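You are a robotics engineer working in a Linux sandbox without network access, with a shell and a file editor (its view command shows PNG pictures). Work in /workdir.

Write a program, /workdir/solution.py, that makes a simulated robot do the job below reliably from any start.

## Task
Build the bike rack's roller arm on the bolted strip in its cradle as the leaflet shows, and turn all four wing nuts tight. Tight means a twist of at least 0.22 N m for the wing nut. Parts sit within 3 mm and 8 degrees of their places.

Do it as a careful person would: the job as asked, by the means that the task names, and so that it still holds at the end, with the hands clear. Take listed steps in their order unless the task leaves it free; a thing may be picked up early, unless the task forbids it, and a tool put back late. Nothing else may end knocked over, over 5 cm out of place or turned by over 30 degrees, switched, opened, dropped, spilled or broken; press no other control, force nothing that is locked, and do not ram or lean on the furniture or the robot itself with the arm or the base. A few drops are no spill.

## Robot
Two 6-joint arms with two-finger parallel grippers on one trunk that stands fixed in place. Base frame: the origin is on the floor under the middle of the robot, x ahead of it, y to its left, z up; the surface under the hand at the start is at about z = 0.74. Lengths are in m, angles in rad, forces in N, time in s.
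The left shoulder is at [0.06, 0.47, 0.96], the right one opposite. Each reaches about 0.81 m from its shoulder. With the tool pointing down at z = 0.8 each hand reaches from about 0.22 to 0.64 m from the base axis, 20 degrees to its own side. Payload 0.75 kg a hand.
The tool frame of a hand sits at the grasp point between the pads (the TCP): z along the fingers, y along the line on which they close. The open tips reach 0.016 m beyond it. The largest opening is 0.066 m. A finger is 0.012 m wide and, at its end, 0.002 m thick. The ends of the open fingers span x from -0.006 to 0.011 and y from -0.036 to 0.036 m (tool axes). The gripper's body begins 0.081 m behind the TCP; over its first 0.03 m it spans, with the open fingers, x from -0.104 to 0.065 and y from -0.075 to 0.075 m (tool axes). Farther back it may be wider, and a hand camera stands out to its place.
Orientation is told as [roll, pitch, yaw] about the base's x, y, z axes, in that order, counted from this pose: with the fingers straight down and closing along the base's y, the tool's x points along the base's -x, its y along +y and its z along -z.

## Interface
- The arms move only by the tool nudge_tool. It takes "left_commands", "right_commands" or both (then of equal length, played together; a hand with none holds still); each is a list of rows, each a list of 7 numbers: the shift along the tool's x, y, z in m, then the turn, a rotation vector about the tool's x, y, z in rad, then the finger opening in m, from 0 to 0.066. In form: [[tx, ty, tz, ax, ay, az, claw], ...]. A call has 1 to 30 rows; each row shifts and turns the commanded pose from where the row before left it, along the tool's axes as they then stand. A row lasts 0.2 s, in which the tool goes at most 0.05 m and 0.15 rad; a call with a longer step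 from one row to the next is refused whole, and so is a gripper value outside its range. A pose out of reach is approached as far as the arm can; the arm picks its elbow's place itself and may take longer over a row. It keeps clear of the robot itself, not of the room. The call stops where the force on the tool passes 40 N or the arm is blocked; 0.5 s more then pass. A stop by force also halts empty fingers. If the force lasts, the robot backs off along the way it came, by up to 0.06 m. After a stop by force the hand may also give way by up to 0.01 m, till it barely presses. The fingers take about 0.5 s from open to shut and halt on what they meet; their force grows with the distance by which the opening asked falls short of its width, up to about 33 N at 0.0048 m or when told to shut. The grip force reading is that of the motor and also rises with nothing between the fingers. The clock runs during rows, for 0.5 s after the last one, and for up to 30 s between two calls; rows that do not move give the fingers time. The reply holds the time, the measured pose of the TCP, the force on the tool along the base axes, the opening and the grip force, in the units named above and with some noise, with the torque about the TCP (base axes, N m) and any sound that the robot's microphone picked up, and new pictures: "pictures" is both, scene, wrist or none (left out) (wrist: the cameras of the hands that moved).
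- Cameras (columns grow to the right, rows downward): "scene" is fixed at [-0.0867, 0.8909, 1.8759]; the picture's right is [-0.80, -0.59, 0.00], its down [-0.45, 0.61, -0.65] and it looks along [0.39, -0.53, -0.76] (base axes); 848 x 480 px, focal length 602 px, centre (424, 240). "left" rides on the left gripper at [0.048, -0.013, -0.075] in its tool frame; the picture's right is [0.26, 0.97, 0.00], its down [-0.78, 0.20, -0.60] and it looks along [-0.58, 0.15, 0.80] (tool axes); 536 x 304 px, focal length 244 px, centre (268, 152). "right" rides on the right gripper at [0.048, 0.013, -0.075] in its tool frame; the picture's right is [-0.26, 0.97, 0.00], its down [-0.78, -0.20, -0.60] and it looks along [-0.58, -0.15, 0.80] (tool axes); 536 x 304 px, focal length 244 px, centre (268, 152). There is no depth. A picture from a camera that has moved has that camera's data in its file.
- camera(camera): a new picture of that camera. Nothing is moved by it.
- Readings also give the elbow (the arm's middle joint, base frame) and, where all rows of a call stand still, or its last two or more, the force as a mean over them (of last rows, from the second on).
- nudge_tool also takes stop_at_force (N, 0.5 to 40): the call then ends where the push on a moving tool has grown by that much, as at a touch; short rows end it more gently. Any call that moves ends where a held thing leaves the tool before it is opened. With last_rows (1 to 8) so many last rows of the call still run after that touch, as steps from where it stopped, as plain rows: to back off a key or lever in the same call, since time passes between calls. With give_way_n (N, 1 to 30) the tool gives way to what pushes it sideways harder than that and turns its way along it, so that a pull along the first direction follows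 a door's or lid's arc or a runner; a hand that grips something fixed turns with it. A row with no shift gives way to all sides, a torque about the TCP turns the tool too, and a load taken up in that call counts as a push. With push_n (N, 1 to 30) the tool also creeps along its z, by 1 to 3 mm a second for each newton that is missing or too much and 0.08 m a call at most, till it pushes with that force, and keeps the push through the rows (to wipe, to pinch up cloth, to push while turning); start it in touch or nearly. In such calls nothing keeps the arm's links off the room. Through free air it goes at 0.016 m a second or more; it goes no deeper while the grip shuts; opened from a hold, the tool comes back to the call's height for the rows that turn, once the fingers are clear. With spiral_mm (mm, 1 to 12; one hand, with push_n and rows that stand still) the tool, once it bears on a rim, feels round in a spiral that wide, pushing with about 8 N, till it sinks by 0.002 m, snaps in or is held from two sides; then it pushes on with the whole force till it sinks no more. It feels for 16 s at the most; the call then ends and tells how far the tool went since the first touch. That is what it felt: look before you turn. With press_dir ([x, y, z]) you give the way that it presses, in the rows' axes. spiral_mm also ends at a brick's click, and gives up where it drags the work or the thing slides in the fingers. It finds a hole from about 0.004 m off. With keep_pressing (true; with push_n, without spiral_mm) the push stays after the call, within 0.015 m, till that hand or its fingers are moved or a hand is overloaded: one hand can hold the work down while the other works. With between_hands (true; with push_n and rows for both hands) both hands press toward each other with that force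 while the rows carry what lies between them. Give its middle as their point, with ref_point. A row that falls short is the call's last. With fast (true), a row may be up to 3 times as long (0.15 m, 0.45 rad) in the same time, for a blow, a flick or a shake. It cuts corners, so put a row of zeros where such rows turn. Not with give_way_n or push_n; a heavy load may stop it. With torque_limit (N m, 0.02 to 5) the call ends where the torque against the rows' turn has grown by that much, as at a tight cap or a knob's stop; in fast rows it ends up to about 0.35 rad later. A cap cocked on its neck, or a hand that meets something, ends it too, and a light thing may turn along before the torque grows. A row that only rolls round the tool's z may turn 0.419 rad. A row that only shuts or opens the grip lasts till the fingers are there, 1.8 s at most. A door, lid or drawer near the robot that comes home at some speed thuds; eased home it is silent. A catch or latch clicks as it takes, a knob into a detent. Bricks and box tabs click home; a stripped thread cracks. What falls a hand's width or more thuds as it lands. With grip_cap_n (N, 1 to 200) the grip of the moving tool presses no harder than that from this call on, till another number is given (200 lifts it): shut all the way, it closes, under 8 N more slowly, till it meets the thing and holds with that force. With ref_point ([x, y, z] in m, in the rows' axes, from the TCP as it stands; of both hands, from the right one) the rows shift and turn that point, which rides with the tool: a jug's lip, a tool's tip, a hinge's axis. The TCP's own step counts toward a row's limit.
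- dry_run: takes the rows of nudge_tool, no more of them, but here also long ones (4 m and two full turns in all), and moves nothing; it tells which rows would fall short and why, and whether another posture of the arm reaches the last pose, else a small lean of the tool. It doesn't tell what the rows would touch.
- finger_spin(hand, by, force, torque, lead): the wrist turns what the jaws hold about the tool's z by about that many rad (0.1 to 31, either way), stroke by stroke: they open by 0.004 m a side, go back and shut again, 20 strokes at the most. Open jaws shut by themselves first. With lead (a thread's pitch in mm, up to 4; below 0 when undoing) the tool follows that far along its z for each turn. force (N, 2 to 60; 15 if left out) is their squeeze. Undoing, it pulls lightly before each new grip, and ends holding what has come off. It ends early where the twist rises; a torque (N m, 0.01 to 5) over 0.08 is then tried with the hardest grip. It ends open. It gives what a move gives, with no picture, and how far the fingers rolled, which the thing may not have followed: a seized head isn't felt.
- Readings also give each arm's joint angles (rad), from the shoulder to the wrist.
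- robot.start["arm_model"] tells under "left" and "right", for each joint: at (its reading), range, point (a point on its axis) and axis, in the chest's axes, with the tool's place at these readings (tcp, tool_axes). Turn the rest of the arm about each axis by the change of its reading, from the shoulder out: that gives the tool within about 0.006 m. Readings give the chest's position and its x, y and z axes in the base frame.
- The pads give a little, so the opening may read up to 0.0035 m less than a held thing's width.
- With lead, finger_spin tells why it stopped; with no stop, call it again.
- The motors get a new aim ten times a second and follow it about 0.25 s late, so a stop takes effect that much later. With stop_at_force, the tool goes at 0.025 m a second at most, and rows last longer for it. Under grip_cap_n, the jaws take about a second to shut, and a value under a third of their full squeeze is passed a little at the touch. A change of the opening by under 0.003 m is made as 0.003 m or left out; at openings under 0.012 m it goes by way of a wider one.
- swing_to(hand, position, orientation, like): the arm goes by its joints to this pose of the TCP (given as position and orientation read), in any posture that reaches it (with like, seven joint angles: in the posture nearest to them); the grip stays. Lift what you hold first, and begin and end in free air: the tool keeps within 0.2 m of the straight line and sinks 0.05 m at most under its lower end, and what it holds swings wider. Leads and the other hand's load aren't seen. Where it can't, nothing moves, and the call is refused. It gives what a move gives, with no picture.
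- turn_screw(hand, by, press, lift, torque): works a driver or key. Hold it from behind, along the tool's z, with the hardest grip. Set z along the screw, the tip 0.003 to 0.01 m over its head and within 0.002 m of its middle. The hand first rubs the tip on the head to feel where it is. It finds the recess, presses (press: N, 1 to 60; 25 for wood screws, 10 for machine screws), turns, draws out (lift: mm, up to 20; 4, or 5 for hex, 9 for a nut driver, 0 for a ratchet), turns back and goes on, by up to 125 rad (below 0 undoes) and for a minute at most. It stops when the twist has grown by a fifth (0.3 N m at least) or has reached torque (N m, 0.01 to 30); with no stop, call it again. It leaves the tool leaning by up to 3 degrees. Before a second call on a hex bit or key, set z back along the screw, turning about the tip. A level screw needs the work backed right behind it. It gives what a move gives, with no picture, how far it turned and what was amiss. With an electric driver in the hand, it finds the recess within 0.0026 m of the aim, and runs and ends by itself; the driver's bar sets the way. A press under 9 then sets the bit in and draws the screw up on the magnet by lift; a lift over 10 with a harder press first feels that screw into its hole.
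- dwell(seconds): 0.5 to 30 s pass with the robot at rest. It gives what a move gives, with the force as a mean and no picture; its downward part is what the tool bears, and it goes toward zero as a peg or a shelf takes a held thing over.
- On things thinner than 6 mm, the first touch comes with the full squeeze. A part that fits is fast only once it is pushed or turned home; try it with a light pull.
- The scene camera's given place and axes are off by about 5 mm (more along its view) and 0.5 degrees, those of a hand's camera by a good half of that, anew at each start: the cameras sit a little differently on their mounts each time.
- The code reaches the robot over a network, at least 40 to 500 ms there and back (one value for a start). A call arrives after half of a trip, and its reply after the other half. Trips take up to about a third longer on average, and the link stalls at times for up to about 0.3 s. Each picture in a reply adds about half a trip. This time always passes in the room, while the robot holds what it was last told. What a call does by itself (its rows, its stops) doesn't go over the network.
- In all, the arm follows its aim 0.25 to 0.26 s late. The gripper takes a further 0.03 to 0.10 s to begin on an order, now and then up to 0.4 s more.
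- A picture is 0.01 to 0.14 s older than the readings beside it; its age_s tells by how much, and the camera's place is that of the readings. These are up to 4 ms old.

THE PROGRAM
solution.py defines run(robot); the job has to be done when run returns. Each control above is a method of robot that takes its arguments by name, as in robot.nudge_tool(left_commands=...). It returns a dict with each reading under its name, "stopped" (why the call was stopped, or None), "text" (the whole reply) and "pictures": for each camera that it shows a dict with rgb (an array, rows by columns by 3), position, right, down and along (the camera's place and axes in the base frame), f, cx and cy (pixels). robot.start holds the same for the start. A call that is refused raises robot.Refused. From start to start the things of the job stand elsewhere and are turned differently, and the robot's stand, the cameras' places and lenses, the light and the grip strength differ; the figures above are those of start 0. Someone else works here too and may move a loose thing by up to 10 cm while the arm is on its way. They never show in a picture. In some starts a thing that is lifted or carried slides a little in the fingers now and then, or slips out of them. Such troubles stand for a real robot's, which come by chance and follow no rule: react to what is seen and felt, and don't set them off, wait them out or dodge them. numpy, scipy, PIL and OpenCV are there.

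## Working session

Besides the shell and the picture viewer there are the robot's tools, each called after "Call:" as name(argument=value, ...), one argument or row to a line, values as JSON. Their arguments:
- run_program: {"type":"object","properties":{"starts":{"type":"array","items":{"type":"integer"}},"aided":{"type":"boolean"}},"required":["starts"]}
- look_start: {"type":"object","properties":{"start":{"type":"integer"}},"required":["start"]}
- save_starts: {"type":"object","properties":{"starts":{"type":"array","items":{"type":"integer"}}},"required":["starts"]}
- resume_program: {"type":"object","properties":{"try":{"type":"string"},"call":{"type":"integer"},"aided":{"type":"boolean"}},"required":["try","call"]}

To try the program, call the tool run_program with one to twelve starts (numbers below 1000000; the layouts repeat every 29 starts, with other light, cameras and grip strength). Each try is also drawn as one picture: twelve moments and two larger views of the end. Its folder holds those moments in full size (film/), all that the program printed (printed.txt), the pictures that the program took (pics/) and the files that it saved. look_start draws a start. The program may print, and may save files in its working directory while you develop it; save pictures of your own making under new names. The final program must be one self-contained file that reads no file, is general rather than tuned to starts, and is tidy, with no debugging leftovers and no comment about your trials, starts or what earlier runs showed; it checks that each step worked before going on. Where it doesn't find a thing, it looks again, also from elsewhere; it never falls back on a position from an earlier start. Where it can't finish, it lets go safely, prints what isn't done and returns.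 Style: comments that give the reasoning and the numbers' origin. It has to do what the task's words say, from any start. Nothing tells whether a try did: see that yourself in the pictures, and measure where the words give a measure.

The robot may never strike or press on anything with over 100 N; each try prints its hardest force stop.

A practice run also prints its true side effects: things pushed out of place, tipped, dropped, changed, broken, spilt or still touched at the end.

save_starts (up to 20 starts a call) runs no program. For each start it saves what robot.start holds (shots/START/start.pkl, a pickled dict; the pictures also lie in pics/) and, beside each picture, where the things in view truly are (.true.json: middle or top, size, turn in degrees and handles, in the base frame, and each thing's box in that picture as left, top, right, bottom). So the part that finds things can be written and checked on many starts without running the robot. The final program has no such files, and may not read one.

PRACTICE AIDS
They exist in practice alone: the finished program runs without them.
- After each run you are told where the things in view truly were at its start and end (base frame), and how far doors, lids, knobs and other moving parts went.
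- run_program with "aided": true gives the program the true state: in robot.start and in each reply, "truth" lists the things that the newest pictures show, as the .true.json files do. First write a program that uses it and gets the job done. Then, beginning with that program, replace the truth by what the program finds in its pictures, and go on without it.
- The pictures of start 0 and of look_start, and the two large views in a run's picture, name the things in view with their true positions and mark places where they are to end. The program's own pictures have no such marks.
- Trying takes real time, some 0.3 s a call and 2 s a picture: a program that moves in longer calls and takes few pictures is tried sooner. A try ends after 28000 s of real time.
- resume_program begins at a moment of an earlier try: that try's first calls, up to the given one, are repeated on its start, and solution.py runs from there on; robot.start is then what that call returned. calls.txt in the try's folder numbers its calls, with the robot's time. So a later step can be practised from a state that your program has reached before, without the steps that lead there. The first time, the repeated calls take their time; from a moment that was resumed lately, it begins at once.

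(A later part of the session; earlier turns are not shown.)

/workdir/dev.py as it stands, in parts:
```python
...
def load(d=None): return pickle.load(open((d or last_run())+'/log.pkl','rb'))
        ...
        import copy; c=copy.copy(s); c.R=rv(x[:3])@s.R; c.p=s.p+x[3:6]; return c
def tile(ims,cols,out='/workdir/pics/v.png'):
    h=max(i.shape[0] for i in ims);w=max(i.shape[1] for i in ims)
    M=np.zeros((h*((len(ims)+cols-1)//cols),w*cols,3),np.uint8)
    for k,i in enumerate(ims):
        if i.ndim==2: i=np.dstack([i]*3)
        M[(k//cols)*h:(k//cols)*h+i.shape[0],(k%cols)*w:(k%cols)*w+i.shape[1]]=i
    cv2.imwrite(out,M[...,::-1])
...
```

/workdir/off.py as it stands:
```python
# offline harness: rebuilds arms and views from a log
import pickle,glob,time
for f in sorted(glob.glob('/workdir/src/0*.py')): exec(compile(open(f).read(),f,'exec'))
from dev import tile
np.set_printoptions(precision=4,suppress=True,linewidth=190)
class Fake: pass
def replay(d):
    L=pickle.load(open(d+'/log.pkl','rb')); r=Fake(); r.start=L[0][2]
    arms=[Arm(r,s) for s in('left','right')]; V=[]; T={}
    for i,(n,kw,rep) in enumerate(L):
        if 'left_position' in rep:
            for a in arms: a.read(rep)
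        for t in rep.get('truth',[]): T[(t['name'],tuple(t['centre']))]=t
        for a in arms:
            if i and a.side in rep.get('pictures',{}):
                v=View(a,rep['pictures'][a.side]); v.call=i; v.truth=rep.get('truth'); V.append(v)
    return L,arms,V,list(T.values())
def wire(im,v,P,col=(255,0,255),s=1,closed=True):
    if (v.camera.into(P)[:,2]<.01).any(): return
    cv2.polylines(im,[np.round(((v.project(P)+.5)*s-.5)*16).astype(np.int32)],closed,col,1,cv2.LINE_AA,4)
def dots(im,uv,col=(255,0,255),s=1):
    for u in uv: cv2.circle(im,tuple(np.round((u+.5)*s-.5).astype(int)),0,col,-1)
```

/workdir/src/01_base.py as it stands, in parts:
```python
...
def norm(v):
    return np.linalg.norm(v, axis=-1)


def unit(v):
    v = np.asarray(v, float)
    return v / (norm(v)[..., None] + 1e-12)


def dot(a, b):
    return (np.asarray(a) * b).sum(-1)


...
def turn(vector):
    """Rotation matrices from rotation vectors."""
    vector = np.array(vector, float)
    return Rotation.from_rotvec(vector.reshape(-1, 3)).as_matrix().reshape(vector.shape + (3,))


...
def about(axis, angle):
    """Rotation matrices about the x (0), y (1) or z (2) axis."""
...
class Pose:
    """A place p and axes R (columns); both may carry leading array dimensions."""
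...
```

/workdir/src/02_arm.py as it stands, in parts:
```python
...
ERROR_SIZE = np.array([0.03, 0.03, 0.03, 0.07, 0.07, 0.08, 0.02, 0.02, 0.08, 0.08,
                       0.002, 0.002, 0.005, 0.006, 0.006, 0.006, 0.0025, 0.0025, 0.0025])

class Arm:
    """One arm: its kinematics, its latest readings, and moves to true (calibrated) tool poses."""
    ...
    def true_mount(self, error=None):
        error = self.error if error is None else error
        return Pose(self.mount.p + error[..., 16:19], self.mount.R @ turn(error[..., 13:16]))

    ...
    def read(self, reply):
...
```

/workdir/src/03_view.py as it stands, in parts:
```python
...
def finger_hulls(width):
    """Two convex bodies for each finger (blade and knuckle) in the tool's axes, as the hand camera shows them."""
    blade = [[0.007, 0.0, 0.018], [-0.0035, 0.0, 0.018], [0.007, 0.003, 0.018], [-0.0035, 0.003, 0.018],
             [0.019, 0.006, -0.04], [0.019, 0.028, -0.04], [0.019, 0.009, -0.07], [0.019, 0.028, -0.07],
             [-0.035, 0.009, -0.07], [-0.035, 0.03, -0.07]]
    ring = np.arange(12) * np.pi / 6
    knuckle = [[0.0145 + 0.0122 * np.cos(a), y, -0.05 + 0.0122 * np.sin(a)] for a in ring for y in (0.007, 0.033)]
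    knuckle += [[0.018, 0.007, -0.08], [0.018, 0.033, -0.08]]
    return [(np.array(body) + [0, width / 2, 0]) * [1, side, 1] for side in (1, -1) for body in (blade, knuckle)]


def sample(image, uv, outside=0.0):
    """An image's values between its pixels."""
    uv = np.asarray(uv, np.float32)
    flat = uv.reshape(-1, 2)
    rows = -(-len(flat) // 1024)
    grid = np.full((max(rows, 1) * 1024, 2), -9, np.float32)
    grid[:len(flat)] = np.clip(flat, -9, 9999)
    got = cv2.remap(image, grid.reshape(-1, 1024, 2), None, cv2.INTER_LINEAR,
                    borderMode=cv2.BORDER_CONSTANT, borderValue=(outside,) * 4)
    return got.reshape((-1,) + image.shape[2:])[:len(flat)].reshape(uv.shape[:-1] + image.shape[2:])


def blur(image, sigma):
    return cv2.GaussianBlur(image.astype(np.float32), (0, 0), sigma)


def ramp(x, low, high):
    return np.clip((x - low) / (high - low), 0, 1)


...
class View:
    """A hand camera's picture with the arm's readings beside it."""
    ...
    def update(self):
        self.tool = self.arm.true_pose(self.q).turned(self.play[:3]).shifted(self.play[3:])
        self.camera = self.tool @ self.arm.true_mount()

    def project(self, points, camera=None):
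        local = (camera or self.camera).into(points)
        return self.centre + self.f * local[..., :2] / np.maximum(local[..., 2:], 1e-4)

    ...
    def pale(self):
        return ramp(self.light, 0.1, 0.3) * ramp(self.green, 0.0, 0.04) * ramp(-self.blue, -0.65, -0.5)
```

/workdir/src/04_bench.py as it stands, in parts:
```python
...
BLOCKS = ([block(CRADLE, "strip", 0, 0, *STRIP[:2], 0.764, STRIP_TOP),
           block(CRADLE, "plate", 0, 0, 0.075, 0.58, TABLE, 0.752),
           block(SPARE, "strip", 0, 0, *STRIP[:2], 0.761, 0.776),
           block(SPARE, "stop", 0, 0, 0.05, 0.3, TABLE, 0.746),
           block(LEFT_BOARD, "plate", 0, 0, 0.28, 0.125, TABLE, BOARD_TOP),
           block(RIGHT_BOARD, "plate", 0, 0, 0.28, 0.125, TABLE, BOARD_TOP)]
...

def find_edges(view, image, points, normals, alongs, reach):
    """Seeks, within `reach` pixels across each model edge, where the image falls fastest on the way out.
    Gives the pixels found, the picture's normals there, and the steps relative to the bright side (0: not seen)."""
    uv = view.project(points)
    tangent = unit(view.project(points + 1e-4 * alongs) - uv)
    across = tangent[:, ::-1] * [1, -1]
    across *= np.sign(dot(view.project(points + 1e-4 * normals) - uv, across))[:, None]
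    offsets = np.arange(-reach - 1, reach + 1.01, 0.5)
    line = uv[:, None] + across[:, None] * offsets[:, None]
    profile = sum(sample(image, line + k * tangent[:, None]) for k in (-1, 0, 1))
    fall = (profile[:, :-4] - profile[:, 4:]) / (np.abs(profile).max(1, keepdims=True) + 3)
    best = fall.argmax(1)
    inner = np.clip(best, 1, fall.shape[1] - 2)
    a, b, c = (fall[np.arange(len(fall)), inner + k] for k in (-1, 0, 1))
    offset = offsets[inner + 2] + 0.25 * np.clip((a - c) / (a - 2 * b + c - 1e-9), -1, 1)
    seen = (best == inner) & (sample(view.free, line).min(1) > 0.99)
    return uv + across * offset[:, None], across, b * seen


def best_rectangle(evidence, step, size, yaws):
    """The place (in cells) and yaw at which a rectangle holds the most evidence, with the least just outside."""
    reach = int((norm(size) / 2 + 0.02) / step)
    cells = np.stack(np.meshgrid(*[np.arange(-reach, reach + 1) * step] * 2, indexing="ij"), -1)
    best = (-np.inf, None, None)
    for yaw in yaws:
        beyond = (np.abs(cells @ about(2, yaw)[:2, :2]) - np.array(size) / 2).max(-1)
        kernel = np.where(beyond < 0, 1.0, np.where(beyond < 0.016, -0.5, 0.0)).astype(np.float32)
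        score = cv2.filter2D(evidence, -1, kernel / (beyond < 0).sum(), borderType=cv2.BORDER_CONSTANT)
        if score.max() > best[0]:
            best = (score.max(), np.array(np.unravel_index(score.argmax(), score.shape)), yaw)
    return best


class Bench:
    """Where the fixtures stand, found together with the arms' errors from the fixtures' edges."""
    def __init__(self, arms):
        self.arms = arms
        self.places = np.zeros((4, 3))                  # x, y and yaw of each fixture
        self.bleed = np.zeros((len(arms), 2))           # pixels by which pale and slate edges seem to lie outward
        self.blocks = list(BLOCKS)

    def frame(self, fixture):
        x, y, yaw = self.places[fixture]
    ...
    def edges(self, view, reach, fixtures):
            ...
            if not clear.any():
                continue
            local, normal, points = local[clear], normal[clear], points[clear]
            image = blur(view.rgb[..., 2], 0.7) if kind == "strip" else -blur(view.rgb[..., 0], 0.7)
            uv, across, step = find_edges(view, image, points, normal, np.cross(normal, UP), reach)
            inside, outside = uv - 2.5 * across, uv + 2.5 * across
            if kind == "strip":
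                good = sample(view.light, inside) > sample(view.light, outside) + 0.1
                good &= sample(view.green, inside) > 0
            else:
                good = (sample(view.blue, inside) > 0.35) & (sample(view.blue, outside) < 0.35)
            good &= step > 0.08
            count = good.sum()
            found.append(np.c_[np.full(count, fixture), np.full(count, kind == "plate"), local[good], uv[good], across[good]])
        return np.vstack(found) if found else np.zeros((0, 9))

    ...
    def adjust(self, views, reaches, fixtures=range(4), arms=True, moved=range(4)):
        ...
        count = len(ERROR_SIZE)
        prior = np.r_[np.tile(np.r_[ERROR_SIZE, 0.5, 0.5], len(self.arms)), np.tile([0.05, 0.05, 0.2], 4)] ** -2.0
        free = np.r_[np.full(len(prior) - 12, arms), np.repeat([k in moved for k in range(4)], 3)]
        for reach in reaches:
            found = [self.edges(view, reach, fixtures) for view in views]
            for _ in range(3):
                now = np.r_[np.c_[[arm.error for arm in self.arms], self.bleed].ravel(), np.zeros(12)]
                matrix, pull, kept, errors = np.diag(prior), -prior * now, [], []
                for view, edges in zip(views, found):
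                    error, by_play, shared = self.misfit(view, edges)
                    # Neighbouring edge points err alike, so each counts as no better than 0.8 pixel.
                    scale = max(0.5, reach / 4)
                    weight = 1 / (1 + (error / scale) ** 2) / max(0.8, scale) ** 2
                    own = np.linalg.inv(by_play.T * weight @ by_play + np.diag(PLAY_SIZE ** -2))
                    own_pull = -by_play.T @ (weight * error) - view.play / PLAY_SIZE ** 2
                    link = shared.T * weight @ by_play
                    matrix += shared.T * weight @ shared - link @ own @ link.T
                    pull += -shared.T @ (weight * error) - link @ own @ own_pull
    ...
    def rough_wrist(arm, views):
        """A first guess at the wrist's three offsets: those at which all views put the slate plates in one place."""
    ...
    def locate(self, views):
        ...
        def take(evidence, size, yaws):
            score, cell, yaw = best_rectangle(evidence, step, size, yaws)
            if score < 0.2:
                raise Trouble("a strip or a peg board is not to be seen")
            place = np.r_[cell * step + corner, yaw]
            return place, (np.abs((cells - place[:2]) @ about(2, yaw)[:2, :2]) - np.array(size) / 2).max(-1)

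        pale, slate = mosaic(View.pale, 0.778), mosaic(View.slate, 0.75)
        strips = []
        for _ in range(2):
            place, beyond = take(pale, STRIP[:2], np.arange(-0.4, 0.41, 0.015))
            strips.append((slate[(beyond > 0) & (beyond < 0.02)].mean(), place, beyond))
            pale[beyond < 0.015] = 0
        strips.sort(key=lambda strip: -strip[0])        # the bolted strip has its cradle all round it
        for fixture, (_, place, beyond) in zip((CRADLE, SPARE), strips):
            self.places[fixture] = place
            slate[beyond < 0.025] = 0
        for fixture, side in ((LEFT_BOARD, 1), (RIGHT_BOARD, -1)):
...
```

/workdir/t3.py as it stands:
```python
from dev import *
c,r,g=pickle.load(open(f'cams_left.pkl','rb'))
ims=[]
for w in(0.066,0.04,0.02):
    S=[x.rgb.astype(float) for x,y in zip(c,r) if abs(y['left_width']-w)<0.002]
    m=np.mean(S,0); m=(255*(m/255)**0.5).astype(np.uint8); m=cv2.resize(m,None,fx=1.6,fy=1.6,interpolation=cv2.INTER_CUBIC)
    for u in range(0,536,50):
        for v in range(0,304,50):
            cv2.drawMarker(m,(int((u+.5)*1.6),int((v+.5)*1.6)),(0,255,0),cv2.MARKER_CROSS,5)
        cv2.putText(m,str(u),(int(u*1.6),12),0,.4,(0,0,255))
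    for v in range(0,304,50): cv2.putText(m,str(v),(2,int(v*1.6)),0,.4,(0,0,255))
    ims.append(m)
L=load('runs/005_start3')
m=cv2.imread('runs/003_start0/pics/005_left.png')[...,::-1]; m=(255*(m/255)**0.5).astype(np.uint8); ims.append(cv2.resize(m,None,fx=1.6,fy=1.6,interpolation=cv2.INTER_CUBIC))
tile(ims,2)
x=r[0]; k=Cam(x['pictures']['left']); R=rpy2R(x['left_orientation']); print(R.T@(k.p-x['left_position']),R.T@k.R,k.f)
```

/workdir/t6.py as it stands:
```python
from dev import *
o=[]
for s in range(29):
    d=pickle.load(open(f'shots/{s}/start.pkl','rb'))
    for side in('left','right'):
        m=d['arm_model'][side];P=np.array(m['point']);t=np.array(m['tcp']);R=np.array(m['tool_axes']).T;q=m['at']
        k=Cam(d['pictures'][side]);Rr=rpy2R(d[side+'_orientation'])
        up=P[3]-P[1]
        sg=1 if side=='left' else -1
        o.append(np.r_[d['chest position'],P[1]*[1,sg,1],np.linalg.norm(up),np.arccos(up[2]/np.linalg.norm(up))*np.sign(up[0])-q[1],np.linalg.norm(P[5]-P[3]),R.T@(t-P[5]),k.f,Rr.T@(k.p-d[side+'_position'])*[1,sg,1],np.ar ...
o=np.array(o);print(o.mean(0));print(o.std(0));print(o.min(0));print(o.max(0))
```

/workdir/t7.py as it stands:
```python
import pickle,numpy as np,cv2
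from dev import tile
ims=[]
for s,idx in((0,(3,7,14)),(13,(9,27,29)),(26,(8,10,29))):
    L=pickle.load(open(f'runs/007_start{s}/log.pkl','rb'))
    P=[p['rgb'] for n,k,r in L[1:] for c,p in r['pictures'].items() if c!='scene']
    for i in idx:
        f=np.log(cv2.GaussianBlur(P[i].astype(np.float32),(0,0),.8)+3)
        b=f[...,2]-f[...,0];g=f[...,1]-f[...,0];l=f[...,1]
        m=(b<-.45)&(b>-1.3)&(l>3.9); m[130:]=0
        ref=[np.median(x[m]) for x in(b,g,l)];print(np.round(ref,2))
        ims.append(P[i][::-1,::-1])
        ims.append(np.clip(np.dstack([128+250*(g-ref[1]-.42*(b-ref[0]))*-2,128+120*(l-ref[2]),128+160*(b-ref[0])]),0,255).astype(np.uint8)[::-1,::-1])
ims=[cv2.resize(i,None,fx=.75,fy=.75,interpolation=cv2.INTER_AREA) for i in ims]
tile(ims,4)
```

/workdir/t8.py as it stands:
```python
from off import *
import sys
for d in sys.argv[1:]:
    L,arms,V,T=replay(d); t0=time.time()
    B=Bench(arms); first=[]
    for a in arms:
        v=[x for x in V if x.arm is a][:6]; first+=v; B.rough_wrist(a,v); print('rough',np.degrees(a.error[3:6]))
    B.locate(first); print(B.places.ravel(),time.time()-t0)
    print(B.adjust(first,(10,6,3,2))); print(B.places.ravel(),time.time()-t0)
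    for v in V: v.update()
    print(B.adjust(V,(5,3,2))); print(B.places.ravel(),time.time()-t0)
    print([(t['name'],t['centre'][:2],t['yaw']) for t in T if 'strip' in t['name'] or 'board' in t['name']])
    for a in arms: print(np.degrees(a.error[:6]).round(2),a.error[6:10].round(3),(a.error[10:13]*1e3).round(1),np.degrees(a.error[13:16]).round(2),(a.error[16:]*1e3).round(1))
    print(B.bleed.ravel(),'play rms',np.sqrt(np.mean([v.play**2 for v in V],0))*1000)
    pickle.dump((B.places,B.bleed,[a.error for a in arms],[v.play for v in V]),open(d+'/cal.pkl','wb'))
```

View /workdir/start0/pics/000_scene.png

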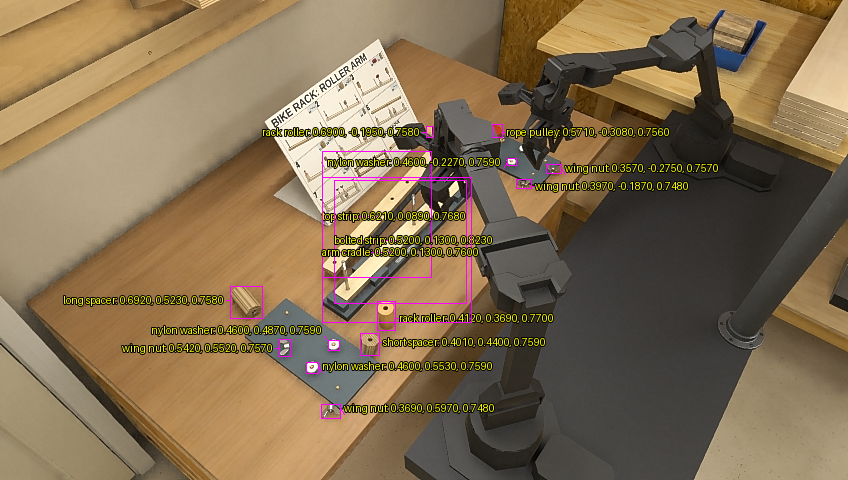

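```bash
cd /workdir && ls runs runs/007_start13 runs/007_start13/pics | head -70; python3 -c "
import pickle
L=pickle.load(open('runs/007_start0/log.pkl','rb'))
for t in L[0][2]['truth']: print({k:v for k,v in t.items() if k!='box'})
print(L[0][2].keys())
print(L[3][2]['text'])
"
```

```text
runs:
003_start0
004_start3
005_start3
006_start3
007_start0
007_start13
007_start26

runs/007_start13:
cal.pkl
calls.txt
film
film.png
log.pkl
pics
printed.txt
solution.py

runs/007_start13/pics:
000_left.json
000_left.png
000_right.json
000_right.png
000_scene.json
000_scene.png
004_scene.json
004_scene.png
006_left.json
006_left.png
008_left.json
008_left.png
011_left.json
011_left.png
013_left.json
013_left.png
016_left.json
016_left.png
019_left.json
019_left.png
021_left.json
021_left.png
024_left.json
024_left.png
026_left.json
026_left.png
028_left.json
028_left.png
031_left.json
031_left.png
033_left.json
033_left.png
036_left.json
036_left.png
038_left.json
038_left.png
041_left.json
041_left.png
043_left.json
043_left.png
046_left.json
046_left.png
048_left.json
048_left.png
051_left.json
051_left.png
055_right.json
055_right.png
057_right.json
057_right.png
{'name': 'top strip', 'centre': [0.621, 0.089, 0.768], 'size': [0.533, 0.038, 0.015], 'yaw': -85.0, 'tilt': 0, 'foot_top_z': [0.761, 0.776]}
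{'name': 'rack roller', 'centre': [0.412, 0.369, 0.77], 'size': [0.035, 0.035, 0.06], 'yaw': -62.0, 'tilt': 0, 'foot_top_z': [0.74, 0.8]}
{'name': 'nylon washer', 'centre': [0.46, 0.487, 0.759], 'size': [0.024, 0.024, 0.005], 'yaw': -90.0, 'tilt': 0, 'foot_top_z': [0.757, 0.762]}
{'name': 'nylon washer', 'centre': [0.46, 0.553, 0.759], 'size': [0.024, 0.024, 0.005], 'yaw': -90.0, 'tilt': 0, 'foot_top_z': [0.757, 0.762]}
{'name': 'short spacer', 'centre': [0.401, 0.44, 0.759], 'size': [0.038, 0.038, 0.028], 'yaw': 73.0, 'tilt': 16, 'foot_top_z': [0.739, 0.779]}
{'name': 'rack roller', 'centre': [0.69, -0.195, 0.758], 'size': [0.035, 0.035, 0.06], 'yaw': -93.0, 'tilt': 90, 'foot_top_z': [0.738, 0.777]}
{'name': 'nylon washer', 'centre': [0.46, -0.227, 0.759], 'size': [0.024, 0.024, 0.005], 'yaw': -90.0, 'tilt': 0, 'foot_top_z': [0.757, 0.762]}
{'name': 'short spacer', 'centre': [0.524, -0.202, 0.763], 'size': [0.038, 0.038, 0.028], 'yaw': -54.0, 'tilt': 0, 'foot_top_z': [0.749, 0.777]}
{'name': 'rope pulley', 'centre': [0.571, -0.308, 0.756], 'size': [0.05, 0.05, 0.014], 'yaw': 150.0, 'tilt': 0, 'foot_top_z': [0.749, 0.763]}
{'name': 'long spacer', 'centre': [0.692, 0.523, 0.758], 'size': [0.038, 0.038, 0.071], 'yaw': -102.0, 'tilt': 90, 'foot_top_z': [0.733, 0.782]}
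{'name': 'wing nut', 'centre': [0.542, 0.552, 0.757], 'size': [0.039, 0.016, 0.022], 'yaw': 140.0, 'tilt': 90, 'foot_top_z': [0.749, 0.765]}
{'name': 'wing nut', 'centre': [0.369, 0.597, 0.748], 'size': [0.039, 0.016, 0.022], 'yaw': -142.0, 'tilt': 90, 'foot_top_z': [0.734, 0.761]}
{'name': 'wing nut', 'centre': [0.397, -0.187, 0.748], 'size': [0.039, 0.016, 0.022], 'yaw': 28.0, 'tilt': 90, 'foot_top_z': [0.734, 0.761]}
{'name': 'wing nut', 'centre': [0.357, -0.275, 0.757], 'size': [0.039, 0.016, 0.022], 'yaw': 25.0, 'tilt': 90, 'foot_top_z': [0.749, 0.765]}
{'name': 'bolted strip', 'centre': [0.52, 0.13, 0.823], 'size': [0.533, 0.038, 0.119], 'yaw': -90.0, 'tilt': 0, 'foot_top_z': [0.764, 0.883]}
{'name': 'arm cradle', 'centre': [0.52, 0.13, 0.76], 'size': [0.58, 0.075, 0.04], 'yaw': -90.0, 'tilt': 0, 'foot_top_z': [0.74, 0.78]}
dict_keys(['stopped', 'text', 'time_s', 'left_position', 'left_orientation', 'left_force', 'left_wrist_torque', 'left_width', 'left_grasp_force', 'left_joint angles', 'left_elbow', 'right_position', 'right_orientation', 'right_force', 'right_wrist_torque', 'right_width', 'right_grasp_force', 'right_joint angles', 'right_elbow', 'chest position', 'chest axes', 'truth', 'pictures', 'arm_model'])
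taken
```

```bash
cd /workdir && rm -f cams_*.pkl fit1.pkl t1.py t2.py t3.py t4.py t5.py t6.py t7.py && cat > t9.py <<'E'
from off import *
import sys
out=[]
for d in sys.argv[1:]:
    L,arms,V,T=replay(d)
    B=Bench(arms); first=[]
    for a in arms:
        v=[x for x in V if x.arm is a][:6]; first+=v; B.rough_wrist(a,v)
    step, corner = 0.004, np.array([0.15, -0.85])
    cells = np.stack(np.meshgrid(np.arange(180), np.arange(425), indexing="ij"), -1) * step + corner
    def mosaic(tint, z):
        points = np.dstack([cells, np.full(cells.shape[:2], z)])
        total = weights = 0
        for view in first:
            uv = view.project(points)
            weight = sample(view.free, uv) * (0.4 / norm(points - view.camera.p)) ** 4
            total, weights = total + weight * sample(tint(view), uv), weights + weight
        return (total / (weights + 0.02)).astype(np.float32)
    rgb=np.dstack([mosaic(lambda v:v.rgb[...,k].astype(np.float32),.778) for k in range(3)])
    m=np.dstack([mosaic(View.pale,.778),mosaic(View.slate,.75),0*rgb[...,0]])*255
    out+=[rgb[::-1,::-1].astype(np.uint8),m[::-1,::-1].astype(np.uint8)]
cv2.imwrite('pics/v.png',cv2.resize(tile(out,2),None,fx=1.5,fy=1.5)[...,::-1])
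E
python3 t9.py runs/007_start{0,13,26}
```

```text
Traceback (most recent call last):
  File "/workdir/t9.py", line 22, in <module>
    cv2.imwrite('pics/v.png',cv2.resize(tile(out,2),None,fx=1.5,fy=1.5)[...,::-1])
                             ~~~~~~~~~~^^^^^^^^^^^^^^^^^^^^^^^^^^^^^^^^
cv2.error: OpenCV(4.12.0) /io/opencv/modules/imgproc/src/resize.cpp:4208: error: (-215:Assertion failed) !ssize.empty() in function 'resize'
```

View /workdir/pics/v.png

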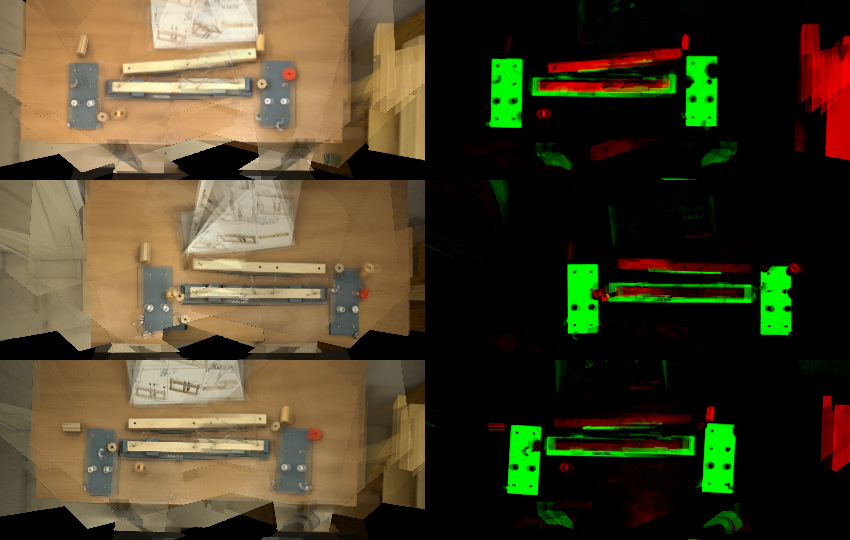

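```bash
cd /workdir && sed -n '/def tile/,/^def /p' dev.py; cat > t9.py <<'E'
from off import *
import sys
for d in sys.argv[1:]:
    L,arms,V,T=replay(d)
    pl,bl,er,plays=pickle.load(open(d+'/cal.pkl','rb'))
    for a,e in zip(arms,er): a.error=e
    for v,p in zip(V,plays): v.play=p; v.update()
    x,y,yaw=pl[1]
    for name,P in (('strip',Pose((x,y,0),about(2,yaw)).out([[0.008,t,.776] for t in np.linspace(-.2,.2,40)])),('table',np.array([[pl[0,0]-.1,pl[0,1]+t,.74] for t in np.linspace(-.15,.15,40)]))):
      for a in arms:
        vals=[]
        for v in V:
            if v.arm is not a: continue
            uv=v.project(P); ok=sample(v.free,uv)>.99
            if ok.any(): vals.append(np.c_[sample(v.blue,uv),sample(v.green,uv),sample(v.light,uv),sample(v.rgb,uv)][ok])
        vals=np.vstack(vals); print(d[-7:],name,a.side,np.percentile(vals,[5,50,95],axis=0).T.round(2).tolist())
E
python3 t9.py runs/007_start{0,13,26}
```

```text
def tile(ims,cols,out='/workdir/pics/v.png'):
    h=max(i.shape[0] for i in ims);w=max(i.shape[1] for i in ims)
    M=np.zeros((h*((len(ims)+cols-1)//cols),w*cols,3),np.uint8)
    for k,i in enumerate(ims):
        if i.ndim==2: i=np.dstack([i]*3)
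        M[(k//cols)*h:(k//cols)*h+i.shape[0],(k%cols)*w:(k%cols)*w+i.shape[1]]=i
    cv2.imwrite(out,M[...,::-1])
def rect(c,lx,ly,z,yaw=0):
_start0 strip left [[0.33, 0.42, 0.5], [0.02, 0.04, 0.09], [0.44, 0.49, 0.59], [247.0, 255.0, 255.0], [212.45, 231.0, 255.0], [156.0, 172.0, 193.0]]
_start0 strip right [[0.38, 0.49, 0.59], [0.0, 0.04, 0.07], [0.41, 0.6, 0.66], [250.0, 255.0, 255.0], [232.0, 254.0, 255.0], [180.35, 204.0, 236.3]]
_start0 table left [[-0.01, 0.05, 0.18], [-0.04, -0.01, 0.01], [-0.04, 0.08, 0.16], [192.0, 211.0, 225.0], [143.0, 157.0, 168.0], [88.0, 101.0, 112.3]]
_start0 table right [[-0.02, 0.06, 0.14], [-0.02, -0.0, 0.01], [0.12, 0.23, 0.33], [201.0, 225.0, 251.1], [156.45, 176.5, 198.0], [103.0, 118.0, 136.0]]
start13 strip left [[0.38, 0.46, 0.53], [0.01, 0.03, 0.05], [0.45, 0.56, 0.67], [247.0, 254.0, 255.0], [231.0, 245.0, 255.0], [173.45, 188.0, 206.55]]
start13 strip right [[0.33, 0.38, 0.43], [0.01, 0.02, 0.02], [0.53, 0.57, 0.64], [189.65, 206.0, 217.0], [168.0, 187.0, 199.0], [120.0, 138.0, 148.0]]
start13 table left [[-0.0, 0.05, 0.16], [-0.03, -0.01, 0.01], [0.12, 0.21, 0.29], [202.0, 218.0, 238.0], [157.0, 170.0, 189.0], [96.0, 106.0, 129.2]]
start13 table right [[-0.0, 0.06, 0.25], [-0.04, -0.0, 0.02], [0.12, 0.17, 0.23], [153.0, 161.0, 169.0], [117.0, 126.0, 134.0], [70.0, 78.0, 95.0]]
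start26 strip left [[0.28, 0.32, 0.35], [0.01, 0.01, 0.02], [0.49, 0.58, 0.69], [208.0, 225.0, 240.2], [184.0, 201.0, 215.0], [132.0, 146.0, 157.0]]
start26 strip right [[0.3, 0.33, 0.37], [0.01, 0.02, 0.03], [0.51, 0.6, 0.65], [209.0, 225.0, 232.0], [187.0, 202.0, 211.0], [133.0, 146.0, 154.0]]
start26 table left [[-0.02, 0.04, 0.19], [-0.03, 0.0, 0.02], [0.06, 0.15, 0.26], [153.0, 168.0, 182.0], [119.0, 131.5, 147.85], [72.0, 81.0, 100.85]]
start26 table right [[-0.02, 0.06, 0.17], [-0.02, 0.01, 0.02], [0.06, 0.19, 0.35], [160.0, 170.0, 181.2], [125.0, 136.0, 145.0], [75.0, 85.0, 95.0]]
```

```bash
cd /workdir && python3 - <<'E'
import re
s=open('src/03_view.py').read()
s=s.replace("return ramp(self.light, 0.1, 0.3) * ramp(self.green, 0.0, 0.04) * ramp(-self.blue, -0.65, -0.5)","return ramp(self.light, 0.22, 0.4) * ramp(self.blue, 0.14, 0.27) * ramp(-self.blue, -0.72, -0.6)")
open('src/03_view.py','w').write(s)
s=open('src/04_bench.py').read()
s=s.replace("good &= sample(view.green, inside) > 0\n","good &= sample(view.blue, inside) > 0.15\n")
s=s.replace("np.where(beyond < 0.016, -0.5, 0.0)","np.where(beyond < 0.016, -0.7, 0.0)")
s=s.replace("""        strips = []
        for _ in range(2):""","""        pale[np.abs(cells[..., 1]) > 0.62] = 0          # both hands have to reach the strips
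        strips = []
        for _ in range(2):""")
open('src/04_bench.py','w').write(s)
E
python3 t8.py runs/007_start{0,13,26} | grep -v rough
cat > t9.py <<'E'
from off import *
out=[]
for d in ('runs/007_start0','runs/007_start13'):
    L,arms,V,T=replay(d)
    for v in (V[1],V[20]):
        im=cv2.resize(v.rgb[105:215,150:390],None,fx=4,fy=4,interpolation=cv2.INTER_CUBIC)
        im=(255*(im/255.)**.6).astype(np.uint8)
        out.append(im)
tile(out,2)
E
python3 t9.py
```

```text
[ 0.518  0.134 -0.01   0.622  0.09   0.125  0.494  0.522  0.     0.502 -0.258  0.   ] 6.831575393676758
0.9792215393620135
[ 0.5229  0.1351  0.0014  0.6216  0.0943  0.0938  0.4943  0.5264  0.0046  0.496  -0.255  -0.001 ] 8.689350366592407
0.9441794377347001
[ 0.5226  0.1318  0.0024  0.6219  0.0907  0.0948  0.4947  0.5228  0.0049  0.4966 -0.2592  0.0004] 12.971172094345093
[('top strip', [0.621, 0.089], -85.0), ('bolted strip', [0.52, 0.13], -90.0), ('left peg board', [0.495, 0.52], -90.0), ('right peg board', [0.495, -0.26], -90.0)]
[ 0.53  0.23  0.08 -1.21 -0.41 -2.91] [-0.001  0.002 -0.022 -0.002] [ 0.  -0.7 -1.2] [ 0.09 -0.15 -0.08] [-0.4 -2.5 -3.7]
[-0.47 -0.03  0.69  1.64 -1.19 -1.04] [ 0.007 -0.01  -0.056 -0.119] [-0.   0.7  1. ] [ 0.1  -0.15 -0.09] [ 1.5 -0.8 -0.8]
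[0.3427 0.2727 0.3789 0.2241] play rms [1.3009 1.2657 1.1213 0.5256 0.3681 0.7468]
[ 0.414 -0.178 -0.01   0.522 -0.19  -0.04   0.394  0.218  0.     0.386 -0.554  0.   ] 6.27994179725647
0.9686692506459949
[ 0.4208 -0.1697  0.0037  0.5275 -0.1881 -0.0182  0.3929  0.221   0.0038  0.3952 -0.5601  0.0024] 7.890403509140015
0.9543353873239436
[ 0.4206 -0.1696  0.0018  0.5279 -0.1881 -0.0214  0.3934  0.2217  0.0031  0.3947 -0.5608  0.0003] 13.32141661643982
[('top strip', [0.529, -0.189], -91.0), ('bolted strip', [0.42, -0.17], -90.0), ('right peg board', [0.395, -0.56], -90.0), ('left peg board', [0.395, 0.22], -90.0)]
[ 0.42  0.73  0.24 -0.89  0.53  0.6 ] [-0.005 -0.009 -0.067 -0.112] [ 0.1 -0.4  1.7] [-0.32  0.26  0.2 ] [ 2.2 -0.7 -1.9]
[ 0.45  0.32 -0.15 -0.68  0.11 -0.88] [ 0.004  0.011 -0.004  0.011] [-0.1  0.4  1.8] [-0.   -0.17 -0.14] [ 1.4  0.7 -5.9]
[0.1966 0.3163 0.1889 0.3302] play rms [1.2696 1.2123 1.2046 0.4517 0.3058 0.7072]
[ 0.522  0.066  0.005  0.622  0.05   0.05   0.47   0.45  -0.06   0.474 -0.33  -0.06 ] 8.851603507995605
0.9741839762611276
[ 0.5251  0.0719 -0.0147  0.6264  0.067   0.015   0.4723  0.4526 -0.0468  0.4733 -0.3163 -0.0325] 11.539262056350708
0.9499247797120137
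[ 0.5247  0.0705 -0.0139  0.6264  0.0651  0.0153  0.4725  0.4507 -0.048   0.4738 -0.3187 -0.0329] 18.053213119506836
[('top strip', [0.624, 0.076], -88.0), ('bolted strip', [0.52, 0.08], -90.0), ('left peg board', [0.465, 0.458], -92.0), ('right peg board', [0.477, -0.309], -91.0), ('strip rest', [0.624, 0.076], -88.0)]
[-0.16  0.36 -0.02 -2.12 -2.26  0.16] [-0.    -0.003 -0.015 -0.023] [ 0.1 -3.  -0.5] [-0.29 -0.2  -0.17] [ 2.   0.6 -3.9]
[ 1.09  0.93 -0.3  -6.06  1.83 -2.4 ] [ 0.004 -0.015  0.016 -0.071] [-0.1  3.   3.1] [0.01 0.02 0.  ] [ 2.1  0.5 -5.5]
[0.0938 0.354  0.2056 0.2401] play rms [1.3879 1.2557 1.5013 0.5939 0.3936 0.6443]
```

View /workdir/pics/v.png

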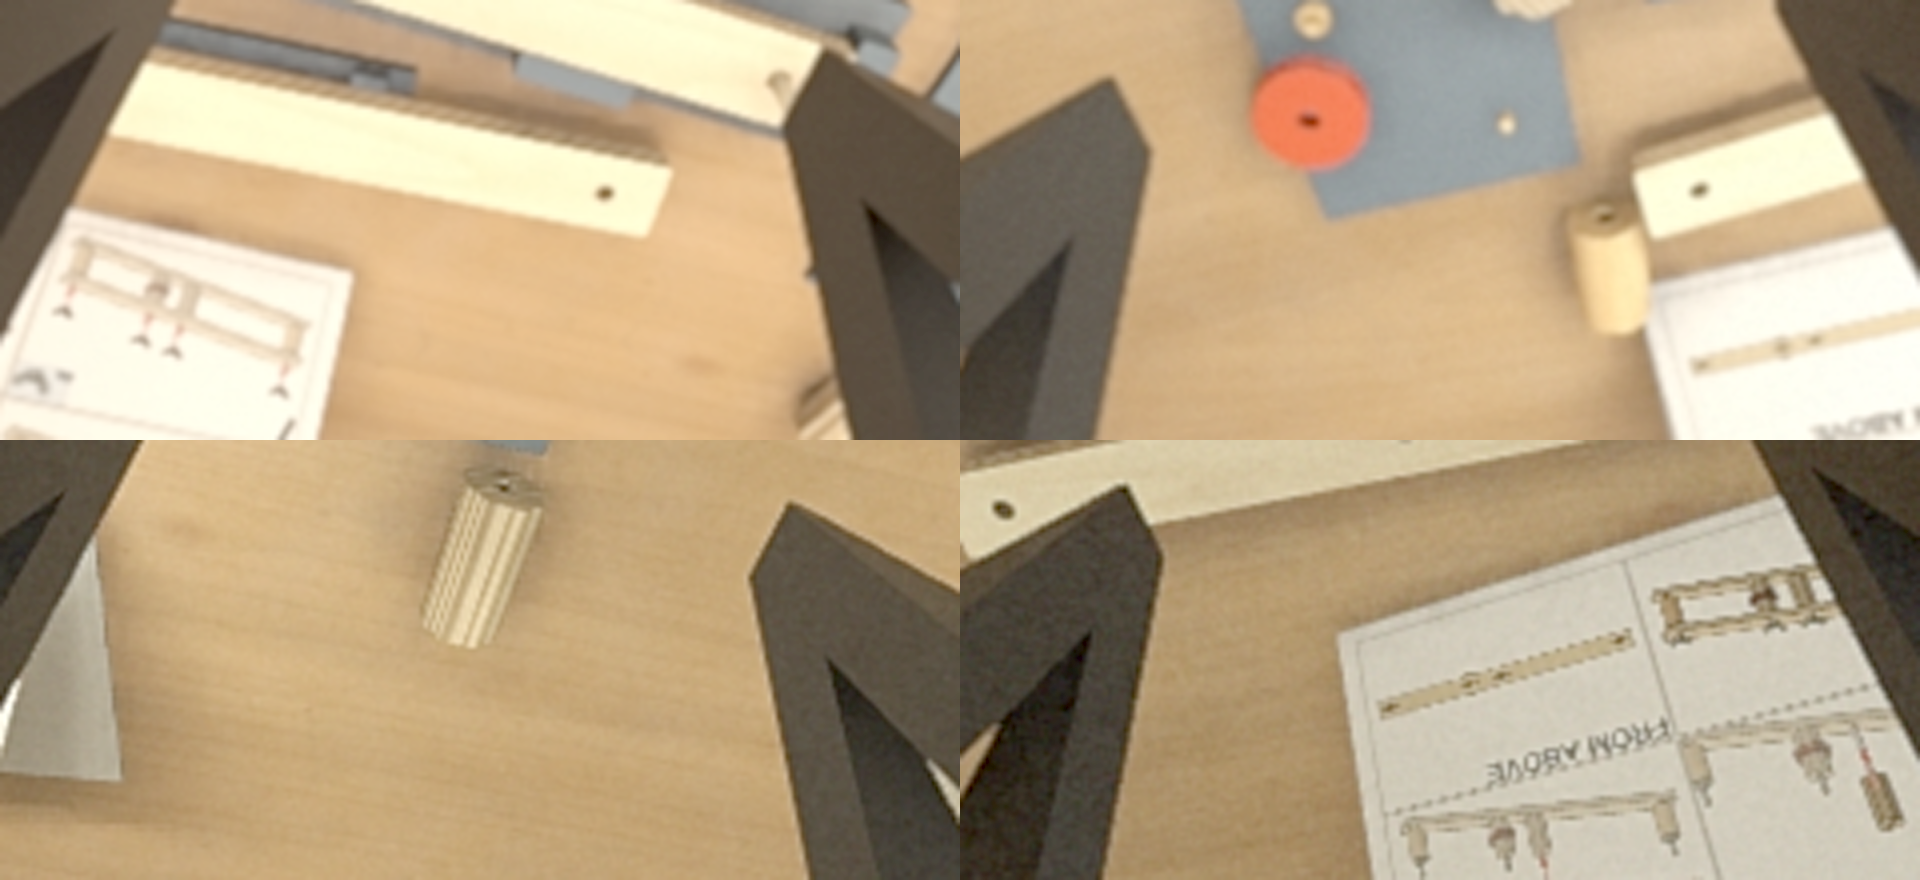

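```bash
cd /workdir && cat > t10.py <<'E'
from off import *
views=[]
for s in range(29):
    r=Fake(); r.start=pickle.load(open(f'shots/{s}/start.pkl','rb'))
    for side in('left','right'):
        a=Arm(r,side); v=View(a,r.start['pictures'][side]); v.free=np.ones_like(v.free); v.s=s; views.append(v)
print('f',sorted(set(round(v.f,1) for v in views)), 'widths',set(round(v.width,4) for v in views))
print(np.array([v.arm.mount.p for v in views[::2]]).std(0))
# model: A (+x corner, outer), B (-x corner, inner), slopes
def segs(m,w):
    xa,xb,zt,sb,sa,ta=m
    A=np.array([xa,0,zt]);B=np.array([xb,0,zt])
    out=[]
    for side in(1,-1):
        for p0,p1,n in ((A+(B-A)*.2,A+(B-A)*.8,[0,-.5,1]),(B+.002*np.array([-sb,.1,-1]),B+.02*np.array([-sb,.1,-1]),[-1,-1,0]),(A+[0,ta,0]+.002*np.array([.2,sa,-1]),A+[0,ta,0]+.015*np.array([.2,sa,-1]),[1,1,0])):
            t=np.linspace(0,1,8)[:,None]; P=(p0+t*(p1-p0)+[0,w/2,0])*[1,side,1]
            out.append((P,np.tile(np.array(n)*[1,side,1],(8,1)),np.tile(unit(p1-p0)*[1,side,1],(8,1))))
    return [np.vstack(x) for x in zip(*out)]
m=np.array([.007,-.0035,.017,.36,.45,.001]); E=np.zeros((len(views),6))
def cam(v,e): return Pose(v.arm.mount.p+e[3:],v.arm.mount.R@turn(e[:3]))
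for reach in(12,8,4,2,2):
    obs=[]
    for v,e in zip(views,E):
        v.camera=cam(v,e); P,N,T=segs(m,v.width)
        uv,ac,st=find_edges(v,-blur(v.rgb[...,1],.7),P,N,T,reach); obs.append((uv,ac,st>.15))
    def res(x):
        m=x[:6]; E=x[6:].reshape(-1,6); r=[]
        for v,e,(uv,ac,ok) in zip(views,E,obs):
            r+=[dot(v.project(segs(m,v.width)[0],cam(v,e))-uv,ac)*ok/.4, e/[.004,.004,.004,.0025,.0025,.0025]*.5]
        return np.concatenate(r)
    from scipy.sparse import lil_matrix
    S=lil_matrix((54*len(views),6+6*len(views))); S[:,:6]=1
    for k in range(len(views)): S[54*k:54*k+54,6+6*k:12+6*k]=1
    o=least_squares(res,np.r_[m,E.ravel()],jac_sparsity=S,loss='soft_l1',x_scale=np.r_[.001,.001,.001,.05,.05,.001,np.full(E.size,.002)],max_nfev=25)
    m=o.x[:6];E=o.x[6:].reshape(-1,6); r=o.fun.reshape(-1,54)[:,:48]*.4
    print(reach,m,np.median(np.abs(r)),np.mean([x[2].mean() for x in obs]))
print('mean',E.mean(0)*1e3,'sd',E.std(0)*1e3)
al=np.array([e[3:]@v.arm.mount.R for v,e in zip(views,E)]); print('cam axes sd',al.std(0)*1e3)
for v,e,rr in zip(views,E,r):
    if v.s in(0,13,26): print(v.s,v.arm.side,(e*1e3).round(1),np.abs(rr).mean().round(2))
print(r.mean(0).reshape(6,8).round(2))
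E
python3 t10.py
```

```text
f [243.9] widths {0.066, 0.0659, 0.0661}
[0.0005 0.0006 0.0002]
12 [ 0.0077 -0.0016  0.0158  0.3628  0.451   0.0038] 0.11987021881047072 0.961566091954023
8 [ 0.0078 -0.0016  0.0158  0.3601  0.4545  0.0035] 0.09481746335348841 0.9874281609195401
4 [ 0.008  -0.0016  0.0158  0.36    0.4488  0.003 ] 0.0837822630657789 0.9834770114942528
2 [ 0.008  -0.0016  0.0157  0.3601  0.4467  0.0029] 0.07281449569342016 0.9748563218390804
2 [ 0.008  -0.0016  0.0157  0.3604  0.4457  0.0028] 0.0738586873384511 0.9770114942528736
mean [-0.2208 -0.6259  0.8653 -0.0384  0.1488 -0.0443] sd [3.1109 5.0948 7.6203 1.9283 1.6129 3.1482]
cam axes sd [1.5572 1.6602 3.3235]
0 left [ 4.6 -5.3 -1.  -2.  -2.6 -0.7] 0.11
0 right [ 1.5  0.1 -5.6  0.7 -1.5  2.7] 0.08
13 left [ 0.2 -2.3  5.2  0.8  0.1  1.6] 0.08
13 right [ 0.6  1.8 -1.7  1.3 -0.3 -6. ] 0.17
26 left [-3.6  1.1 -1.6  1.6 -0.9 -0.8] 0.14
26 right [ 1.3  2.1  0.8  1.4  0.2 -4.7] 0.1
[[ 0.05  0.02 -0.01 -0.04 -0.01 -0.02 -0.04 -0.06]
 [ 0.    0.03  0.03 -0.01 -0.01 -0.02  0.02 -0.03]
 [ 0.05 -0.05  0.03 -0.07  0.01 -0.02  0.06 -0.01]
 [ 0.05  0.07  0.03 -0.   -0.01 -0.02 -0.07 -0.05]
 [-0.03 -0.02  0.    0.01 -0.03  0.01  0.04 -0.03]
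 [ 0.02  0.02 -0.03 -0.05  0.01 -0.02 -0.03  0.01]]
```

```bash
cd /workdir && python3 - <<'E'
s=open('src/03_view.py').read()
s=s.replace("""    blade = [[0.007, 0.0, 0.018], [-0.0035, 0.0, 0.018], [0.007, 0.003, 0.018], [-0.0035, 0.003, 0.018],
             [0.019, 0.006, -0.04], [0.019, 0.028, -0.04], [0.019, 0.009, -0.07], [0.019, 0.028, -0.07],
             [-0.035, 0.009, -0.07], [-0.035, 0.03, -0.07]]""","""    blade = [[0.008, 0.0, 0.016], [-0.0016, 0.0, 0.016], [0.008, 0.0028, 0.016], [-0.0016, 0.0028, 0.016],
             [0.019, 0.006, -0.04], [0.019, 0.028, -0.04], [0.019, 0.009, -0.07], [0.019, 0.028, -0.07],
             [-0.033, 0.009, -0.07], [-0.033, 0.03, -0.07]]""")
s=s.replace('''def sample(image, uv, outside=0.0):''','''def fingertip_lines(width):
    """Points on the three straight edges that outline each fingertip in the hand camera (tool axes, measured
    in pictures), with the outward normals and the edges' directions."""
    near, far = np.array([0.008, width / 2, 0.0157]), np.array([-0.0016, width / 2, 0.0157])
    lines = [(near, far - near, (0.2, 0.8), [0, -0.5, 1]),
             (far, [-0.36, 0.1, -1], (0.002, 0.02), [-1, -1, 0]),
             (near + [0, 0.0028, 0], [0.2, 0.446, -1], (0.002, 0.015), [1, 1, 0])]
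    rows = np.array([[start + share * np.array(way), normal, unit(way)]
                     for start, way, span, normal in lines for share in np.linspace(*span, 8)])
    return np.moveaxis(np.vstack([rows, rows * [1, -1, 1]]), 1, 0)


def sample(image, uv, outside=0.0):''')
open('src/03_view.py','w').write(s)
s=open('src/04_bench.py').read()
s=s.replace("def find_edges(view, image, points, normals, alongs, reach):","def find_edges(view, image, points, normals, alongs, reach, fingers=False):")
s=s.replace("seen = (best == inner) & (sample(view.free, line).min(1) > 0.99)","seen = (best == inner) & (fingers | (sample(view.free, line).min(1) > 0.99))")
s=s.replace('''def best_rectangle(''','''def fit_mount(arm, views):
    """Sets the camera's place on its mount so that the fingertips appear where the pictures show them,
    and gives the information matrix of these six numbers."""
    for reach in (12, 6, 2):
        found = []
        for view in views:
            view.update()
            local, normal, along = fingertip_lines(view.width)
            uv, across, step = find_edges(view, -blur(view.rgb[..., 1], 0.7), view.tool.out(local),
                                          normal @ view.tool.R.T, along @ view.tool.R.T, reach, fingers=True)
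            found.append(np.c_[local, uv, across][step > 0.15])
        found = np.vstack(found)

        def misses(mount):
            error = np.r_[arm.error[:13], mount]
            pixels = dot(views[0].project(found[:, :3], arm.true_mount(error)) - found[:, 3:5], found[:, 5:])
            return np.r_[pixels / 0.25, mount / ERROR_SIZE[13:] * len(views) ** 0.5]

        fit = least_squares(misses, arm.error[13:], loss="soft_l1", x_scale=ERROR_SIZE[13:])
        arm.error[13:] = fit.x
    # All views show the same fingers, so together they count as one picture.
    return fit.x, fit.jac.T @ fit.jac / len(views)


def best_rectangle(''')
s=s.replace("""        self.blocks = list(BLOCKS)
""","""        self.blocks = list(BLOCKS)
        self.mounts = {}                                # each arm's camera mount as the fingertips tell it
""")
s=s.replace("""                for view, edges in zip(views, found):
                    error, by_play""","""                for arm, (mount, information) in self.mounts.items():
                    part = self.arms.index(arm) * (count + 2) + np.arange(13, 19)
                    matrix[np.ix_(part, part)] = information
                    pull[part] = information @ (mount - arm.error[13:])
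                for view, edges in zip(views, found):
                    error, by_play""")
s=s.replace('''    """Sets the camera's place on its mount so that the fingertips appear where the pictures show them,
    and gives the information matrix of these six numbers."""''','''    """Sets the camera's place on its mount so that the fingertips appear where the pictures show them.
    Gives these six numbers and their information matrix."""''')
open('src/04_bench.py','w').write(s)
s=open('src/02_arm.py').read()
s=s.replace("0.002, 0.002, 0.005, 0.006, 0.006, 0.006, 0.0025, 0.0025, 0.0025])","0.002, 0.001, 0.005, 0.005, 0.005, 0.005, 0.0022, 0.0018, 0.003])")
open('src/02_arm.py','w').write(s)
s=open('t8.py').read()
s=s.replace("B.rough_wrist(a,v); print('rough',np.degrees(a.error[3:6]))","B.mounts[a]=fit_mount(a,v); B.rough_wrist(a,v)")
open('t8.py','w').write(s)
E
python3 t8.py runs/007_start{0,13,26} | grep -v "^\[('" | awk 'NR%8==6||NR%8==7||NR%8==0||NR%8==5||NR%8==4'
```

```text
0.9425368612401535
[ 0.5233  0.1321  0.0032  0.6225  0.091   0.0954  0.4953  0.5229  0.0056  0.4975 -0.2588  0.0012] 12.254716634750366
[ 0.54  0.    0.21 -1.22 -0.68 -2.97] [0.004 0.01  0.027 0.036] [ 0.  -0.2  2.3] [ 0.25 -0.08 -0.01] [-2.1 -2.9 -0.6]
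[-0.43  0.05  0.48  1.64 -1.2  -0.75] [ 0.005 -0.005 -0.031 -0.041] [-0.   0.2  3.8] [ 0.2   0.03 -0.32] [ 0.5 -1.6  2.6]
[0.315  0.2043 0.3559 0.163 ] play rms [1.3791 1.1966 1.1305 0.5545 0.4082 0.7657]
0.9517874713020662
[ 0.4209 -0.1705  0.0009  0.528  -0.1891 -0.0224  0.3941  0.2207  0.0021  0.3945 -0.5616 -0.0007] 12.330138444900513
[ 0.32  0.75  0.02 -0.89  0.56  0.43] [-0.004 -0.005 -0.036 -0.048] [ 0.1 -0.1  4.9] [-0.2   0.22  0.32] [ 0.9 -0.7  1.8]
[ 0.38  0.23 -0.1  -0.69  0.06 -0.9 ] [ 0.007  0.013 -0.003  0.015] [-0.1  0.1  1.8] [ 0.03 -0.13 -0.1 ] [ 1.1  0.2 -5.9]
[0.1792 0.2737 0.1758 0.3087] play rms [1.2837 1.2373 1.2423 0.4848 0.3441 0.7219]
0.9488654522211569
[ 0.5249  0.0705 -0.0133  0.6268  0.0652  0.0159  0.4727  0.4508 -0.0478  0.4744 -0.3187 -0.0321] 12.550944566726685
[-0.2   0.34  0.01 -2.17 -2.32  0.1 ] [-0.    -0.002  0.027  0.011] [ 0.1 -1.8  2.7] [-0.3  -0.11 -0.1 ] [ 1.8 -0.6 -0.7]
[ 1.19  0.95 -0.39 -6.03  1.82 -2.41] [ 0.003 -0.014  0.011 -0.029] [-0.1  1.8  3.8] [ 0.09 -0.02  0.04] [ 1.2  0.4 -4.6]
[0.1015 0.3578 0.2135 0.2315] play rms [1.2863 1.1493 1.6191 0.6372 0.4397 0.6114]
```

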